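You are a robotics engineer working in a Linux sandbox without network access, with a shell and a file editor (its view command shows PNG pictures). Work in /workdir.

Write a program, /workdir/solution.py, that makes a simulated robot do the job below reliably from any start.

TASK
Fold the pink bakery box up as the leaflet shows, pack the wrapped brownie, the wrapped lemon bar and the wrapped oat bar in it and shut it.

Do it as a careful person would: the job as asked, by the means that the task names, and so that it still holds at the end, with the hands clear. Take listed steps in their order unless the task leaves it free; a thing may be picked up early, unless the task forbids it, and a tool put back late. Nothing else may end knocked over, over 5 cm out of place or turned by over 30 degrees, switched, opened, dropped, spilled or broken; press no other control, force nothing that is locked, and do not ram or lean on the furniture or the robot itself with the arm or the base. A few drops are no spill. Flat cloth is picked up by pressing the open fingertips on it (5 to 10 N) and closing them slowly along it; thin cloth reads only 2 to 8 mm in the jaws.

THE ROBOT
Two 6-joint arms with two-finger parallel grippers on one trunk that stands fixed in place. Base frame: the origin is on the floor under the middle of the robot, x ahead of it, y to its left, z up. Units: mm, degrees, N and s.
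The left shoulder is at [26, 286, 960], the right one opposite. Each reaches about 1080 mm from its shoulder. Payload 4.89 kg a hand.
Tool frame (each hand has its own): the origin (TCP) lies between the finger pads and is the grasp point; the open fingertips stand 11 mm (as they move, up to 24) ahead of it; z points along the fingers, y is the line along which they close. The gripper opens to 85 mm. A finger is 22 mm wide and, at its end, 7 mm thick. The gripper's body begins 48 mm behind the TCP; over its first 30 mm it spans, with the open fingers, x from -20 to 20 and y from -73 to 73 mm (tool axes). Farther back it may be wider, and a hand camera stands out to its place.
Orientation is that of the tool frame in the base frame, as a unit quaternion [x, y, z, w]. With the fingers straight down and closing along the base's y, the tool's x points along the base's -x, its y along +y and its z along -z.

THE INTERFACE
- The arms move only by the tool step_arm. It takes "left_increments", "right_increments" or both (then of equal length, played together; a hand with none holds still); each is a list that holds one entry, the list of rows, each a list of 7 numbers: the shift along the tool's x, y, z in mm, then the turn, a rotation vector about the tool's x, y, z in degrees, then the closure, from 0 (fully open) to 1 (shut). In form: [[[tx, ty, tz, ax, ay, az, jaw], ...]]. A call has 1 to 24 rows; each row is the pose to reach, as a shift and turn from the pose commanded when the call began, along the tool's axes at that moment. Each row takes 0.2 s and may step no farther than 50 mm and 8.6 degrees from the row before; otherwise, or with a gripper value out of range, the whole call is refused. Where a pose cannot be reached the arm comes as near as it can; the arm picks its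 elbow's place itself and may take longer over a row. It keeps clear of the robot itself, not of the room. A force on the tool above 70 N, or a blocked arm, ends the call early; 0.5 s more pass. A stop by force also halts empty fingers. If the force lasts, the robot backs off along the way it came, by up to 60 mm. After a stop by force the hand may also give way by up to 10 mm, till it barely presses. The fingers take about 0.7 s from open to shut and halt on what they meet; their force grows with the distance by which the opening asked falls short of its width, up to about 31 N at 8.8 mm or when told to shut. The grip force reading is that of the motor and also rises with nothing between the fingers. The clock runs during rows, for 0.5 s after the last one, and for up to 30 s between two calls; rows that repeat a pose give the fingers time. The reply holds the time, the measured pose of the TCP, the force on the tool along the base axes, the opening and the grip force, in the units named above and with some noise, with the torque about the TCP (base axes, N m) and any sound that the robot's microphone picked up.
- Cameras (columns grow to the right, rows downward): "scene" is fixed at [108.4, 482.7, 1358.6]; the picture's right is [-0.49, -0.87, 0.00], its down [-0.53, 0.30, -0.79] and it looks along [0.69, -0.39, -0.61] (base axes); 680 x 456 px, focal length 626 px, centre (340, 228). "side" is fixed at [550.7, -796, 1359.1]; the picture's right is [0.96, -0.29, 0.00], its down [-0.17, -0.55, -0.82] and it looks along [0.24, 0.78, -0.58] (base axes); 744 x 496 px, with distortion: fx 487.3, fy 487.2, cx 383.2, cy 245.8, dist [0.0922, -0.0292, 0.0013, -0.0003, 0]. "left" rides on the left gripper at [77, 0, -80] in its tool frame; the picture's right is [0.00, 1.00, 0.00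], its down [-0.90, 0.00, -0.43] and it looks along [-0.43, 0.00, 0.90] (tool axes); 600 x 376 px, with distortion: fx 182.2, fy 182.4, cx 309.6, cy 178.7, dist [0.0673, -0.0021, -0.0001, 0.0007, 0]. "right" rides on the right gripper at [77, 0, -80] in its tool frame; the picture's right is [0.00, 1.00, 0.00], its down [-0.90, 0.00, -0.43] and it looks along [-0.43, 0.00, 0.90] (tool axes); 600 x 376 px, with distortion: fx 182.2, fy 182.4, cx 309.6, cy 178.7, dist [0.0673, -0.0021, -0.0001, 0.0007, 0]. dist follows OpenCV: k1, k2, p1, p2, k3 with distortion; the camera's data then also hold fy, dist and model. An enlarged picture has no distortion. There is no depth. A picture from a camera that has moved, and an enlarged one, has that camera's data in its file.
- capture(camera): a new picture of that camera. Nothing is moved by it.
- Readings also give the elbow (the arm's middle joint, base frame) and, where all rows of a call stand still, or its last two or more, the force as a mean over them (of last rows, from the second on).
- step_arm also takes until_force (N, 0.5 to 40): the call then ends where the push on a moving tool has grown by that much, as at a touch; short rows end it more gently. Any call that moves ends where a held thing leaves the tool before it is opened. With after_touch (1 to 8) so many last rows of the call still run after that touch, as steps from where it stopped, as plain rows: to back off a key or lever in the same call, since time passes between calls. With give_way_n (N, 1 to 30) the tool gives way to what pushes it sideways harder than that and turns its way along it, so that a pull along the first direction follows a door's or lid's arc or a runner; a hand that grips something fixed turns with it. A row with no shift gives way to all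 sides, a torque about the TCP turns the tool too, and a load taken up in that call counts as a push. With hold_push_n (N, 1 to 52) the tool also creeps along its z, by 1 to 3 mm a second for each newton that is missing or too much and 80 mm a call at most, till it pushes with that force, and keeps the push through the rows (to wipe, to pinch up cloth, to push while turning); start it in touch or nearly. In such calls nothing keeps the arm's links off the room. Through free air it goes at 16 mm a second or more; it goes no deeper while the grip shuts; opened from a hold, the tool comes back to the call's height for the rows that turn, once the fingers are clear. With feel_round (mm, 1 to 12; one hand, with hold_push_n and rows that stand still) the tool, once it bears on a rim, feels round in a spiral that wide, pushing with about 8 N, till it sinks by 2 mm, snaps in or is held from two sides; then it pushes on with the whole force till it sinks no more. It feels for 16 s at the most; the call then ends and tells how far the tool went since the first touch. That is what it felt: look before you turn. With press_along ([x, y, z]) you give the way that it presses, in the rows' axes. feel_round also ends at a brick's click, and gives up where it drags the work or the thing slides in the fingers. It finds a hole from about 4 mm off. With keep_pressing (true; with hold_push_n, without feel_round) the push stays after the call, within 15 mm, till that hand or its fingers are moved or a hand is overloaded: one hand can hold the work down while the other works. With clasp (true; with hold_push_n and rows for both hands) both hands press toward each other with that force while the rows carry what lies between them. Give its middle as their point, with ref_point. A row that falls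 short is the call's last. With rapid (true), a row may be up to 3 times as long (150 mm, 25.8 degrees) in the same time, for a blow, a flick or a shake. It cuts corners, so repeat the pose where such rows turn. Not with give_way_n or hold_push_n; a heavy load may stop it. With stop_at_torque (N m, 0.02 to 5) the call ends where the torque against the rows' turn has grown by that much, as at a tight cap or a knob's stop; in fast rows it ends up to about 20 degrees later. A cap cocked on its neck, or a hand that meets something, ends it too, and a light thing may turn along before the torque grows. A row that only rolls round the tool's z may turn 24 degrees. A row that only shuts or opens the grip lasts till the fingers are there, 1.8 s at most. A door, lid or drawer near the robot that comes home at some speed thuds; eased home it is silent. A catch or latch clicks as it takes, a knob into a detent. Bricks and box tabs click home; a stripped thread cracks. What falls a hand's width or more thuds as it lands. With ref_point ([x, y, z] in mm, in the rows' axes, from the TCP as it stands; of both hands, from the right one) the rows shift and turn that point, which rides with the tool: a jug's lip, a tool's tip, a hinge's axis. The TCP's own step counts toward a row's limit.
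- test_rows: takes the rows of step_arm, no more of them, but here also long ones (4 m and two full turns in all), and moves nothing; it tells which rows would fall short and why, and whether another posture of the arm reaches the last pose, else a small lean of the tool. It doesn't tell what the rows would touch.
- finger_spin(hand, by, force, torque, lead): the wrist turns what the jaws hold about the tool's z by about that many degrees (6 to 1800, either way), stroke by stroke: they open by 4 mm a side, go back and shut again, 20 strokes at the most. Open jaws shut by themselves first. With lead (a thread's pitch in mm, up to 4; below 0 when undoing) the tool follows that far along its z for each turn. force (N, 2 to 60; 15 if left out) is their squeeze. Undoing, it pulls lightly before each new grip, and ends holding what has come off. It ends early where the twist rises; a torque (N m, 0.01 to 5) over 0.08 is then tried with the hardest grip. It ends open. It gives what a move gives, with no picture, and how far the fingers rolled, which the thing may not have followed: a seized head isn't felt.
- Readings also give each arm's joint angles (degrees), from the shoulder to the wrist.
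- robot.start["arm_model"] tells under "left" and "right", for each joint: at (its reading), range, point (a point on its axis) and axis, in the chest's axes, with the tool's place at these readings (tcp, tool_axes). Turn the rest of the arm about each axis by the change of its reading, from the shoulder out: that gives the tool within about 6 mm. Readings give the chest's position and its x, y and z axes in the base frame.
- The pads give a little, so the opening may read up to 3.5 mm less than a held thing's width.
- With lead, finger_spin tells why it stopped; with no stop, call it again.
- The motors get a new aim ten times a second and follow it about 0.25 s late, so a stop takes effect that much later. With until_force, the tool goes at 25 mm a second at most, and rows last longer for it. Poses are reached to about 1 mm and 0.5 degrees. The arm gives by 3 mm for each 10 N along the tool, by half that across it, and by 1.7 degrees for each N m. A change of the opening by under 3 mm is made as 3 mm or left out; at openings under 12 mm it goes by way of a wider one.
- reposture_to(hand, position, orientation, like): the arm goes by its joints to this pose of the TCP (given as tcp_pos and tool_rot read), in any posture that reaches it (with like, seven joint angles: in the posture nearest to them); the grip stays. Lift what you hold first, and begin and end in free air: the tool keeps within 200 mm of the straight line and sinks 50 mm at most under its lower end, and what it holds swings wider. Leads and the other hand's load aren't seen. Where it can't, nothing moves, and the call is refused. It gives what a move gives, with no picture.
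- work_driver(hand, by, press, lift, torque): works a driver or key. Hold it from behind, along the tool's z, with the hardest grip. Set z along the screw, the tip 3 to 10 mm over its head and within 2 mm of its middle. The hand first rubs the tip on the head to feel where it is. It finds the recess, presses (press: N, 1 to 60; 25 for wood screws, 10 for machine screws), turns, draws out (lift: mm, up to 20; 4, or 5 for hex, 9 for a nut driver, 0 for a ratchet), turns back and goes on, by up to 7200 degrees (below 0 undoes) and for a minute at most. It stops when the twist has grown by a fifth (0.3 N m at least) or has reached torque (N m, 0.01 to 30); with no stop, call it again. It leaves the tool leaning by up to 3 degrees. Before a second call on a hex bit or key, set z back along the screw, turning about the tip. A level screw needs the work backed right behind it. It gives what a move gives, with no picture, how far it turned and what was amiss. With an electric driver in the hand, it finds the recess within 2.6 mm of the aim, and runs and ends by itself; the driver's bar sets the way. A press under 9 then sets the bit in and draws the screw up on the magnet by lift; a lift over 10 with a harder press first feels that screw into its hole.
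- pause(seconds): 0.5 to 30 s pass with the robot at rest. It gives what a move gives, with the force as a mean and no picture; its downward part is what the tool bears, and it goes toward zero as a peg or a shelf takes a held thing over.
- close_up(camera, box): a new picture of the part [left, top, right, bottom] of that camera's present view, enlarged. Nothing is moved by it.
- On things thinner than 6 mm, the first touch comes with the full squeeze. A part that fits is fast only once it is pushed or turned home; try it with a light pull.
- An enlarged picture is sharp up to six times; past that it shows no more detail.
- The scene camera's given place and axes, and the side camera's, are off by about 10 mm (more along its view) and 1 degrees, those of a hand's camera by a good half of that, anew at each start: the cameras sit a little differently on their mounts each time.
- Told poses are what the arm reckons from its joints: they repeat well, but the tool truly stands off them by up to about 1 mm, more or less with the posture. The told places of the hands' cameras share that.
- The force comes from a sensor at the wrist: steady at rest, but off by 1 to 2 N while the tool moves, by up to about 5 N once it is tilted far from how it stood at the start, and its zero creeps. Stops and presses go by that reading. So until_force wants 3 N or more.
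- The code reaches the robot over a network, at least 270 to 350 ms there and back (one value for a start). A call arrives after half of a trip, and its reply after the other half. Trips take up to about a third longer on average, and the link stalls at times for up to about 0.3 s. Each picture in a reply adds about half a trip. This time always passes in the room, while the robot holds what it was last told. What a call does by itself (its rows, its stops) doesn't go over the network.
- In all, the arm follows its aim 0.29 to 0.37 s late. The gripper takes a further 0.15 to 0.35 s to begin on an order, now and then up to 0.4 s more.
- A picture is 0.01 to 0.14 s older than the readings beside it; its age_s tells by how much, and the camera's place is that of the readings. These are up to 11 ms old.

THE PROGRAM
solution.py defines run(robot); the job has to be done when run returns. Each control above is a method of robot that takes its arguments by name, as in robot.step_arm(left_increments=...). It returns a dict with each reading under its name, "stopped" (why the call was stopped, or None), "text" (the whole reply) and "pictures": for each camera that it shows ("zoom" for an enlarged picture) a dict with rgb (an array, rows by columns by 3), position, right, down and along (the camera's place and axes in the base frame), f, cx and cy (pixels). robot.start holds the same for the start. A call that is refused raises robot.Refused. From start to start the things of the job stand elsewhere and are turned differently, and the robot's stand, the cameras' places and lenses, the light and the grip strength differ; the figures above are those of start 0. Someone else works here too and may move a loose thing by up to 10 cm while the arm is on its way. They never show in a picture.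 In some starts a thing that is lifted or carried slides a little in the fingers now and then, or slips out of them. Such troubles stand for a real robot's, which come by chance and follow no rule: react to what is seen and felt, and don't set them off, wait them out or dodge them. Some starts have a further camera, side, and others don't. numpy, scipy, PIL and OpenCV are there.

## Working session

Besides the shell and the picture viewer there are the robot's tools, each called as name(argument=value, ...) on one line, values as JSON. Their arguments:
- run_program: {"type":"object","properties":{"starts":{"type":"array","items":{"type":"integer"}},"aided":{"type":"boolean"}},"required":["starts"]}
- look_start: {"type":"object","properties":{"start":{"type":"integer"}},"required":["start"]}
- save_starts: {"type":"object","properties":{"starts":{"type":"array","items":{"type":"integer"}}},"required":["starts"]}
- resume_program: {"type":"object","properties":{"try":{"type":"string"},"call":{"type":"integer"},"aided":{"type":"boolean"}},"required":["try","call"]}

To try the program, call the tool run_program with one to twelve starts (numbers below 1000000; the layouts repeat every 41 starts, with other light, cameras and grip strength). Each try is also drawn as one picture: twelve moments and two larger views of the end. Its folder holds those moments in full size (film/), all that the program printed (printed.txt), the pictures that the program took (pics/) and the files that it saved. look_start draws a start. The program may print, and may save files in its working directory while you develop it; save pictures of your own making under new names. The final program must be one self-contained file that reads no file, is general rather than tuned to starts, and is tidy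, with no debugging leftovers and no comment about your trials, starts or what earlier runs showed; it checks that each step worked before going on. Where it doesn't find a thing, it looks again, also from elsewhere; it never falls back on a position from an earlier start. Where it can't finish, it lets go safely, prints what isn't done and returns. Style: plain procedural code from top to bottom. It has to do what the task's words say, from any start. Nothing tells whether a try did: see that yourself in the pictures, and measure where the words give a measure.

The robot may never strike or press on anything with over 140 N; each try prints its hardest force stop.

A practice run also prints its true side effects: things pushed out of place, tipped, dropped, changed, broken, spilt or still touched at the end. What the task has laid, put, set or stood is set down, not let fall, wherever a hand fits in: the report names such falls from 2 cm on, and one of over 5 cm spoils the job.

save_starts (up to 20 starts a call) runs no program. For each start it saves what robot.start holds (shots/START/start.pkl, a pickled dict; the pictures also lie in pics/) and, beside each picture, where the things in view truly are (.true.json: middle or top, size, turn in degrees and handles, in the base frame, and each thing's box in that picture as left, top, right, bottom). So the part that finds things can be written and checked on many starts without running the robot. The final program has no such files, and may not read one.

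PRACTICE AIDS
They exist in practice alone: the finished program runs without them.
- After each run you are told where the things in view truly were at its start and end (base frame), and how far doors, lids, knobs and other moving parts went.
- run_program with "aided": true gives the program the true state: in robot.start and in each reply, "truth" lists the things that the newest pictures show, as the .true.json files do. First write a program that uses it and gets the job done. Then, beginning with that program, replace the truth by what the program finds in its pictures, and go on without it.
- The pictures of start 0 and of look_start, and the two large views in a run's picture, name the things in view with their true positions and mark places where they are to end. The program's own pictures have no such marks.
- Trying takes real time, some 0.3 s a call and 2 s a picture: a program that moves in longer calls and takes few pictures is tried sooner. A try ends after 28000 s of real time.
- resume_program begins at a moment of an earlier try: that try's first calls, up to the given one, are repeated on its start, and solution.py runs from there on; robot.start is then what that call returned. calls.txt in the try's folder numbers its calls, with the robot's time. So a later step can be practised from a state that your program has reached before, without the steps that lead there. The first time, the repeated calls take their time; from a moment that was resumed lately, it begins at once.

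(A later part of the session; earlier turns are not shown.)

```bash
cd /workdir; for r in 018 019; do echo ---$r; sed -n '/^def run/,$p' runs/${r}_start14/solution.py;  cut -c1-170 runs/${r}_start14/printed.txt | tail -14; done;  for r in 020 021 024; do echo ---$r; cut -c1-170 runs/${r}_start14/printed.txt | tail -44; done
```

```text
---018
def run(robot):
    init(robot); S['m']=1; S['F'],S['K']=F,K='right','left'; truth_box()
    front_wall(F)
    roll_over(F)
    snap('end','side',world(0,-50,20),300); truth_box()
[11 t=286.5] R tip=[0.1, -162.6, 52.6] e=[-0.1, 0.6, 0.3]/0.5 F=[0.9, 0.1, -0.2] g=44.8  IW=-0 WT=10 FW=0
[15 t=293.2] R tip=[-0.1, -117.1, 80.7] e=[-0.2, -0.6, 0.6]/0.4 F=[-0.7, -2.3, 0.6] g=45.6  IW=13 WT=44 FW=28
[16 t=297.8] R tip=[0.1, -39.3, 90.4] e=[-0.1, 0.3, 2.1]/0.5 F=[0.5, -0.8, 2.7] g=45.1  IW=11 WT=53 FW=75
[17 t=300.6] R tip=[0.3, -152.7, 113.3] e=[0.1, -0.1, 1.0]/0.5 F=[-0.2, 0.4, -1.1] g=44.8  IW=1 WT=26 FW=35
[19 t=307.5] R tip=[-0.1, -103.6, 65.4] e=[-0.2, -0.4, 1.4]/0.3 F=[2.7, -2.3, 1.1] g=30.1  FW=58
[21 t=311.1] R tip=[0.1, -90.1, 60.9] e=[0.1, -0.9, 2.0]/0.5 F=[1.4, -2.9, 2.2] g=30.4  FW=70
[22 t=313.5] R tip=[0.5, -83.1, 50.1] e=[0.2, -0.3, 1.2]/0.6 F=[0.8, -2.4, 1.2] g=27.5  FW=80
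[24 t=316.1] R tip=[0.6, -80.9, 46.2] e=[0.5, 0.1, 4.2]/0.4 F=[-1.5, -3.0, 5.5] g=22.4  IW=0 WT=24 FW=85 RFE=88
[25 t=317.8] R tip=[0.6, -80.3, 37.0] e=[0.4, 0.3, 5.0]/0.5 F=[-0.1, -2.2, 9.0] g=18.9  IW=-1 WT=20 FW=87
[26 t=319.6] R tip=[0.7, -80.4, 36.6] e=[0.5, 0.3, 14.6]/0.6 F=[-6.1, -3.0, 30.2] g=17.9  WT=19 RFE=89
[27 t=321.3] R tip=[0.9, -80.9, 36.2] e=[0.6, 0.3, 24.2]/0.9 F=[-12.2, -4.2, 48.8] g=18.4  WT=20
[28 t=323.5] R tip=[1.5, -83.7, 37.5] e=[1.0, -0.3, 25.5]/1.2 F=[-15.7, -5.0, 51.7] g=14.7  IW=-5 WT=18 FW=88
[30 t=326.7] R tip=[-0.6, -83.2, 110.6] e=[-0.7, 0.0, 0.6]/0.4 F=[0.0, 0.0, -0.9] g=30.4  IW=1 WT=26 FW=50 RFE=87
box [721.0, -103.0, 741.0] 2.0 0
---019
def run(robot):
    init(robot); S['m']=1; S['F'],S['K']=F,K='right','left'; set_box(V(720,-103.5,0),rot(Z,2)@Y)
    roll_over(F)
    snap('end','side',world(0,-50,20),300); truth_box()
[3 t=310.1] R tip=[-0.2, -101.1, 62.7] e=[-0.0, 0.2, 0.8]/0.3 F=[2.3, -2.7, 0.0] g=29.6  IW=2 WT=30 FW=85 LBE=87 RBE=86 LS=82 RS=81 LFE=90 RFE=89
[6 t=313.9] R tip=[-0.2, -89.6, 61.5] e=[-0.2, -0.2, 2.7]/0.2 F=[-0.3, -2.9, 6.4] g=30.1  IW=5 WT=45 FW=92 LFE=100 RFE=99
[7 t=316.9] R tip=[0.7, -83.4, 52.3] e=[0.7, -0.5, 3.4]/0.2 F=[-0.2, -0.3, 6.1] g=28.0  WT=45 LFE=98 RFE=98
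[9 t=320.1] R tip=[0.7, -80.6, 47.5] e=[0.6, 0.4, 5.5]/0.3 F=[-0.3, -0.3, 10.0] g=25.3  IW=11 WT=52 RS=81 LFE=100 RFE=99
[10 t=322.6] R tip=[0.6, -79.4, 44.7] e=[0.5, 1.1, 12.7]/0.3 F=[-4.7, 0.7, 25.8] g=25.9  IW=14 WT=54
[11 t=324.4] R tip=[1.1, -78.4, 41.3] e=[0.9, 2.1, 19.3]/0.4 F=[-5.6, 1.6, 36.2] g=28.8  IW=17 WT=56 LS=83 RS=83
[12 t=326.1] R tip=[1.5, -80.0, 21.9] e=[1.3, 1.1, 9.9]/0.3 F=[-0.7, 0.6, 18.9] g=35.5  IW=13 WT=89 FW=88 LS=90 RS=90 LFE=96 RFE=95
[13 t=328.3] R tip=[1.7, -82.7, 20.8] e=[1.5, 0.6, 8.8]/0.4 F=[-1.0, 1.4, 16.2] g=36.5  WT=93 FW=85 LFE=90 RFE=89
[15 t=331.4] R tip=[-0.8, -83.2, 98.8] e=[-0.8, 0.0, -11.2]/0.1 F=[-0.7, 0.0, -0.6] g=32.0 stopped in row 8 (right hand): the held thing left the tool; the commanded pose
[16 t=332.6] R tip=[-0.0, -82.6, 110.2] e=[-0.1, 0.6, 0.2]/0.2 F=[-0.3, 0.5, -0.9] g=28.8  WT=52 FW=52
box [721.0, -104.0, 741.0] 2.0 0
---020
[2 t=327.7] R tip=[-34.6, -81.6, 16.3] e=[0.4, 1.5, -1.6]/0.8 F=[2.5, 3.2, 1.4] g=15.2  IW=121 FW=90 WT=50 LFE=90 RFE=90 LBE=87 RBE=86 LS=88 RS=88
[6 t=333.0] L tip=[46.7, -82.1, 59.0] e=[-1.3, -0.4, 9.0]/0.6 F=[0.6, 0.0, 1.5] g=0.0 stopped in row 3 (left hand): the force on the tool changed by as much as was asked;
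[7 t=335.6] L tip=[46.9, -82.4, 58.6] e=[0.1, -0.2, -0.4]/0.4 F=[-2.0, 1.3, 11.8] g=0.0  
[8 t=338.1] L tip=[46.9, -83.2, 57.1] e=[0.0, -0.7, -1.5]/0.2 F=[-5.5, 4.3, 23.2] g=0.0  IW=106 FW=89 WT=65 BW=-1
[9 t=340.7] R tip=[-34.0, -84.3, 16.0] e=[1.0, -1.1, -2.0]/0.9 F=[4.2, -4.7, 0.6] g=9.6  IW=111 WT=69
[11 t=344.8] R tip=[-34.9, -82.5, 15.9] e=[0.2, 0.5, -2.1]/0.9 F=[-0.7, 0.5, 0.3] g=30.1 heard: click, click IW=99 WT=80 LS=89 RS=89
BW=-0
box [723.0, -105.0, 742.0] 1.0 0
---021
[14 t=387.0] L tip=[-51.9, 254.4, 31.1] e=[-0.0, -0.4, 2.5]/0.4 F=[-2.0, -1.5, 4.2] g=25.6  LLW=124
[15 t=390.0] L tip=[-40.0, 254.4, 15.4] e=[1.2, -0.5, 3.9]/0.4 F=[-0.2, -1.3, 4.2] g=25.3  LLW=158
[16 t=398.9] L tip=[-40.0, 254.5, 15.1] e=[1.2, -0.4, 3.6]/0.4 F=[0.3, -1.7, 3.7] g=25.3  LLW=159
[17 t=402.3] L tip=[-100.3, 255.2, 92.6] e=[0.9, 0.3, 0.6]/0.2 F=[0.2, -0.5, -0.2] g=25.3  LLW=84
[18 t=403.7] R tip=[18.7, 190.4, 83.9] e=[38.6, 1.1, 64.0]/0.4 F=[1.6, -0.1, -0.3] g=44.5 stopped in row 3 (right hand): the held thing left the tool; the commanded pose 
[21 t=409.4] R tip=[-19.3, 190.1, 7.1] e=[0.9, -0.1, -1.0]/0.9 F=[-3.2, -3.2, 33.9] g=46.7  
[23 t=414.9] L tip=[116.5, 249.5, 2.3] e=[0.3, -0.5, 2.5]/0.2 F=[-0.8, -0.2, 1.3] g=45.1 stopped in row 7 (left hand): the force on the tool changed by as much as was ask
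floor -0.0499181095209984
[25 t=418.2] L tip=[112.0, 249.8, 2.3] e=[8.8, -0.0, -0.3]/0.2 F=[0.6, 0.3, 1.1] g=45.6 stopped in row 6 (left hand): the force on the tool changed by as much as was aske
edge 2.9662961925164097
[26 t=420.2] L tip=[110.3, 250.0, 4.3] e=[4.1, 0.1, 1.7]/0.5 F=[13.1, -1.1, 0.2] g=47.2  RLW=3
[27 t=425.1] L tip=[96.2, 250.5, 34.4] e=[2.4, 0.6, 1.8]/0.7 F=[8.6, -0.5, 2.4] g=46.4  RLW=47
[28 t=426.9] L tip=[103.3, 250.2, 44.7] e=[-0.5, 0.2, -0.1]/0.2 F=[-0.1, -0.2, -0.1] g=45.1  RLW=20
[30 t=434.8] L tip=[53.5, 255.5, 29.9] e=[1.5, 0.6, 1.4]/0.6 F=[4.3, 0.7, 1.8] g=26.4  RLW=130
[31 t=437.7] L tip=[41.8, 255.5, 13.7] e=[0.4, 0.5, 2.3]/0.5 F=[0.7, 1.1, 3.8] g=25.9  RLW=163
[32 t=446.6] L tip=[41.7, 255.5, 13.3] e=[0.3, 0.5, 1.9]/0.6 F=[0.8, 1.1, 3.4] g=25.9  
[33 t=450.0] L tip=[101.1, 255.1, 92.4] e=[-0.0, 0.1, 0.4]/0.3 F=[0.3, -0.2, 0.0] g=24.8  RLW=91
box [724.0, -105.0, 742.0] 1.0 0
[37 t=455.1] R tip=[-20.2, 191.3, 85.2] e=[-20.4, 15.9, 65.2]/0.1 F=[1.6, -0.4, -0.9] g=44.5 stopped in row 3 (right hand): the held thing left the tool; the commanded po
[40 t=460.8] R tip=[1.0, 175.3, 7.2] e=[1.1, 0.1, -0.9]/0.8 F=[-3.2, -0.4, 34.7] g=46.7  
[42 t=467.2] L tip=[-0.9, 330.3, 2.3] e=[-0.9, -1.2, 2.5]/0.3 F=[0.3, -0.2, 1.6] g=44.8 stopped in row 7 (left hand): the force on the tool changed by as much as was aske
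floor -0.036987766719047244
[44 t=471.2] L tip=[-0.6, 324.6, 2.5] e=[-0.5, 6.0, -0.1]/0.5 F=[-0.8, 2.1, 1.0] g=45.1 stopped in row 9 (left hand): the force on the tool changed by as much as was aske
edge 0.14085883222622897
[45 t=473.2] L tip=[0.3, 323.4, 2.3] e=[0.2, 4.5, -0.3]/0.5 F=[-2.1, 13.1, 0.7] g=46.7  
[46 t=478.2] L tip=[0.1, 309.4, 34.6] e=[-0.1, 3.0, 2.1]/0.6 F=[-2.5, 8.4, 4.5] g=46.4  LF=46
[47 t=480.0] L tip=[0.3, 316.6, 44.7] e=[0.2, 0.1, -0.0]/0.3 F=[0.1, -0.6, 0.0] g=44.8  LF=20
[49 t=487.9] L tip=[0.4, 270.3, 29.7] e=[0.3, 0.2, 1.4]/0.4 F=[-0.7, 1.8, 2.8] g=20.8  LF=129
[50 t=491.5] L tip=[0.3, 258.8, 7.6] e=[0.2, 0.3, 4.1]/0.4 F=[-0.6, 0.8, 9.7] g=20.8  LF=172
[51 t=502.4] L tip=[0.3, 258.8, 7.6] e=[0.2, 0.3, 4.1]/0.5 F=[-0.3, 0.5, 9.7] g=20.8  
[52 t=506.2] L tip=[0.4, 319.5, 91.4] e=[0.3, 0.2, -0.2]/0.3 F=[0.4, -0.6, -0.3] g=20.0  LF=84
box [724.0, -105.0, 742.0] 0.0 0
[54 t=508.3] R tip=[-3.5, 175.7, 84.5] e=[-3.3, 175.8, 64.5]/1.0 F=[1.8, 0.1, -0.1] g=44.5 stopped in row 3 (right hand): the held thing left the tool; the commanded pose
[57 t=514.9] R tip=[1.2, 0.2, 7.2] e=[1.4, 0.1, -0.9]/0.7 F=[-2.8, -0.9, 34.2] g=46.7  
[59 t=518.8] L tip=[-0.4, 302.5, 22.3] e=[-0.4, -0.2, 0.3]/0.2 F=[0.6, 0.8, -0.1] g=3.2  LF=90
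[60 t=522.4] L tip=[-1.0, 241.5, 153.0] e=[-0.9, -0.1, -0.4]/0.3 F=[1.7, -1.1, -3.6] g=3.2  L=10 LF=87
[61 t=525.2] L tip=[-0.9, 241.5, 153.0] e=[-0.9, -0.1, -0.4]/0.3 F=[0.6, -1.3, -3.4] g=3.2  
[62 t=529.1] L tip=[-1.3, 265.6, 141.8] e=[-1.4, 0.0, 0.2]/0.2 F=[-1.0, 0.5, -0.6] g=40.0  BW=8 LF=90
box [724.0, -105.0, 741.0] 0.0 0
[66 t=540.3] L tip=[-1.8, 119.9, 193.2] e=[-1.9, -0.2, -0.2]/0.4 F=[0.7, -0.8, 0.3] g=70.1  BW=9 L=-1
[67 t=543.5] L tip=[-2.1, 32.3, 204.5] e=[-2.2, -0.1, 0.3]/0.4 F=[0.7, -0.3, 0.4] g=70.1  
[68 t=552.4] L tip=[-2.0, 32.6, 204.7] e=[-2.1, 0.2, 0.5]/0.4 F=[0.7, -0.4, 0.4] g=70.1  
[69 t=556.6] L tip=[-1.6, 209.6, 211.7] e=[-1.7, 0.3, 0.5]/0.4 F=[0.6, -0.7, 0.5] g=70.1  LF=104
box [725.0, -105.0, 741.0] 0.0 0
---024
[5 t=460.2] R tip=[0.3, 184.4, 7.0] e=[0.3, -0.4, -0.9]/0.4 F=[-3.6, -0.3, 35.1] g=46.4  LLW=84 RLW=91 LBE=87 RBE=86 LS=89 RS=89 IW=99 WT=80
[7 t=466.5] L tip=[-0.5, 331.5, 2.5] e=[-0.5, -0.2, 2.7]/0.2 F=[0.9, -0.2, 1.3] g=44.8 stopped in row 7 (left hand): the force on the tool changed by as much as was asked
floor 0.14847966636950005
[9 t=470.4] L tip=[0.6, 325.0, 2.7] e=[0.6, 6.3, -0.1]/0.2 F=[1.6, 1.1, 0.5] g=45.1 stopped in row 9 (left hand): the force on the tool changed by as much as was asked; t
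edge 0.484080302580594
[10 t=472.4] L tip=[0.1, 323.6, 2.8] e=[-0.0, 4.3, 0.0]/0.6 F=[3.3, 13.5, 0.8] g=46.7  LF=1
[11 t=477.4] L tip=[0.2, 309.8, 34.4] e=[0.0, 3.1, 1.7]/0.5 F=[0.6, 8.9, 4.7] g=46.4  LF=46
[12 t=479.1] L tip=[-0.5, 316.7, 45.3] e=[-0.6, -0.1, 0.4]/0.4 F=[0.8, -0.6, 0.0] g=44.8  LF=20
[14 t=486.1] L tip=[-0.1, 281.2, 36.6] e=[-0.1, 0.6, 0.8]/0.2 F=[-0.9, 2.6, 1.3] g=26.4  LF=105
[15 t=489.6] L tip=[-0.5, 302.8, 24.0] e=[-0.5, 0.2, 0.5]/0.4 F=[-0.2, 0.9, 2.1] g=2.9  LF=90
[16 t=491.1] R tip=[-1.0, 184.8, 84.7] e=[-2.2, 185.2, 64.9]/1.2 F=[1.5, 0.0, -0.6] g=44.0 stopped in row 3 (right hand): the held thing left the tool; the commanded pose
[19 t=497.6] R tip=[1.1, 0.5, 7.3] e=[1.2, 0.3, -0.8]/0.7 F=[-3.8, 0.8, 35.6] g=46.4  LF=89 FW=90 LFE=90 RFE=90
[20 t=502.7] L tip=[-0.1, 184.7, 207.2] e=[-0.0, 1.5, -0.2]/1.1 F=[3.6, -1.5, -5.6] g=3.2  BW=53 LF=57
[21 t=506.6] L tip=[-0.2, 184.8, 207.2] e=[-0.2, 1.5, -0.3]/1.0 F=[2.3, -1.3, -5.4] g=3.2  
[22 t=510.9] L tip=[-0.6, 281.2, 176.1] e=[-0.5, 1.5, 1.2]/0.7 F=[0.8, -0.6, -0.5] g=60.5  BW=20 LF=54

box [726.0, -106.0, 741.0] 1.0 0
[25 t=513.6] R tip=[-2.2, 1.9, 87.2] e=[-3.8, 81.5, 15.7]/15.1 F=[2.2, -0.5, -1.3] g=44.0 stopped in row 3 (right hand): the held thing left the tool; the commanded pose 
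[28 t=519.4] R tip=[0.1, -75.2, 63.2] e=[0.2, -0.3, 0.0]/0.7 F=[-3.2, 0.1, 21.3] g=45.6  
[30 t=528.3] L tip=[0.7, 142.8, 152.6] e=[0.6, 1.2, 2.5]/0.7 F=[2.9, 0.0, 1.7] g=0.0  L=9
[31 t=533.9] L tip=[1.3, 56.7, 80.2] e=[1.3, 0.3, 3.0]/0.9 F=[1.4, -0.6, 2.6] g=84.8  L=52 BW=90 LBE=90 RBE=90
[35 t=540.3] L tip=[1.1, 51.9, 70.6] e=[1.1, 0.9, 3.1]/0.8 F=[1.9, -0.8, 2.2] g=84.8  L=60 LLW=87
[36 t=543.3] R tip=[0.0, -99.5, 63.1] e=[-0.0, 0.0, -8.3]/0.6 F=[0.4, -1.3, 0.1] g=0.0  LF=78
[38 t=546.4] R tip=[-0.2, -83.1, 57.4] e=[-0.2, -0.4, -4.7]/0.7 F=[-1.0, -5.0, 5.8] g=0.0  BW=90 LF=98 LFE=90 RFE=90
[40 t=550.0] L tip=[1.5, 47.5, 59.6] e=[1.5, -0.2, 5.6]/1.1 F=[1.1, 0.1, 5.7] g=86.1  L=78 BW=86 LBE=89 RBE=89 LF=112 FW=90
[43 t=555.5] L tip=[1.1, 46.9, 38.5] e=[1.1, -0.5, 4.5]/0.9 F=[0.4, -1.0, 5.5] g=85.1  L=94 BW=89 LBE=91 RBE=91 LF=86 FW=90 LFE=90 RFE=90
[45 t=560.5] R tip=[-0.4, -49.7, 52.7] e=[-0.4, 0.4, -17.3]/0.5 F=[-6.0, 0.7, 15.1] g=0.0  LBE=90 RBE=90 LF=86
L=94 BW=88 LLW=88 LS=90 RS=90
[50 t=586.5] L tip=[2.0, 49.0, 191.7] e=[2.0, 1.5, 2.5]/0.5 F=[1.1, -1.0, 0.6] g=84.8 R tip=[0.0, -49.8, 170.4] e=[0.4, 0.0, -6.4]/0.1 F=[0.6, 0.8, -0.4] g=0.0  

box [726.0, -116.0, 742.0] 1.0 0
```

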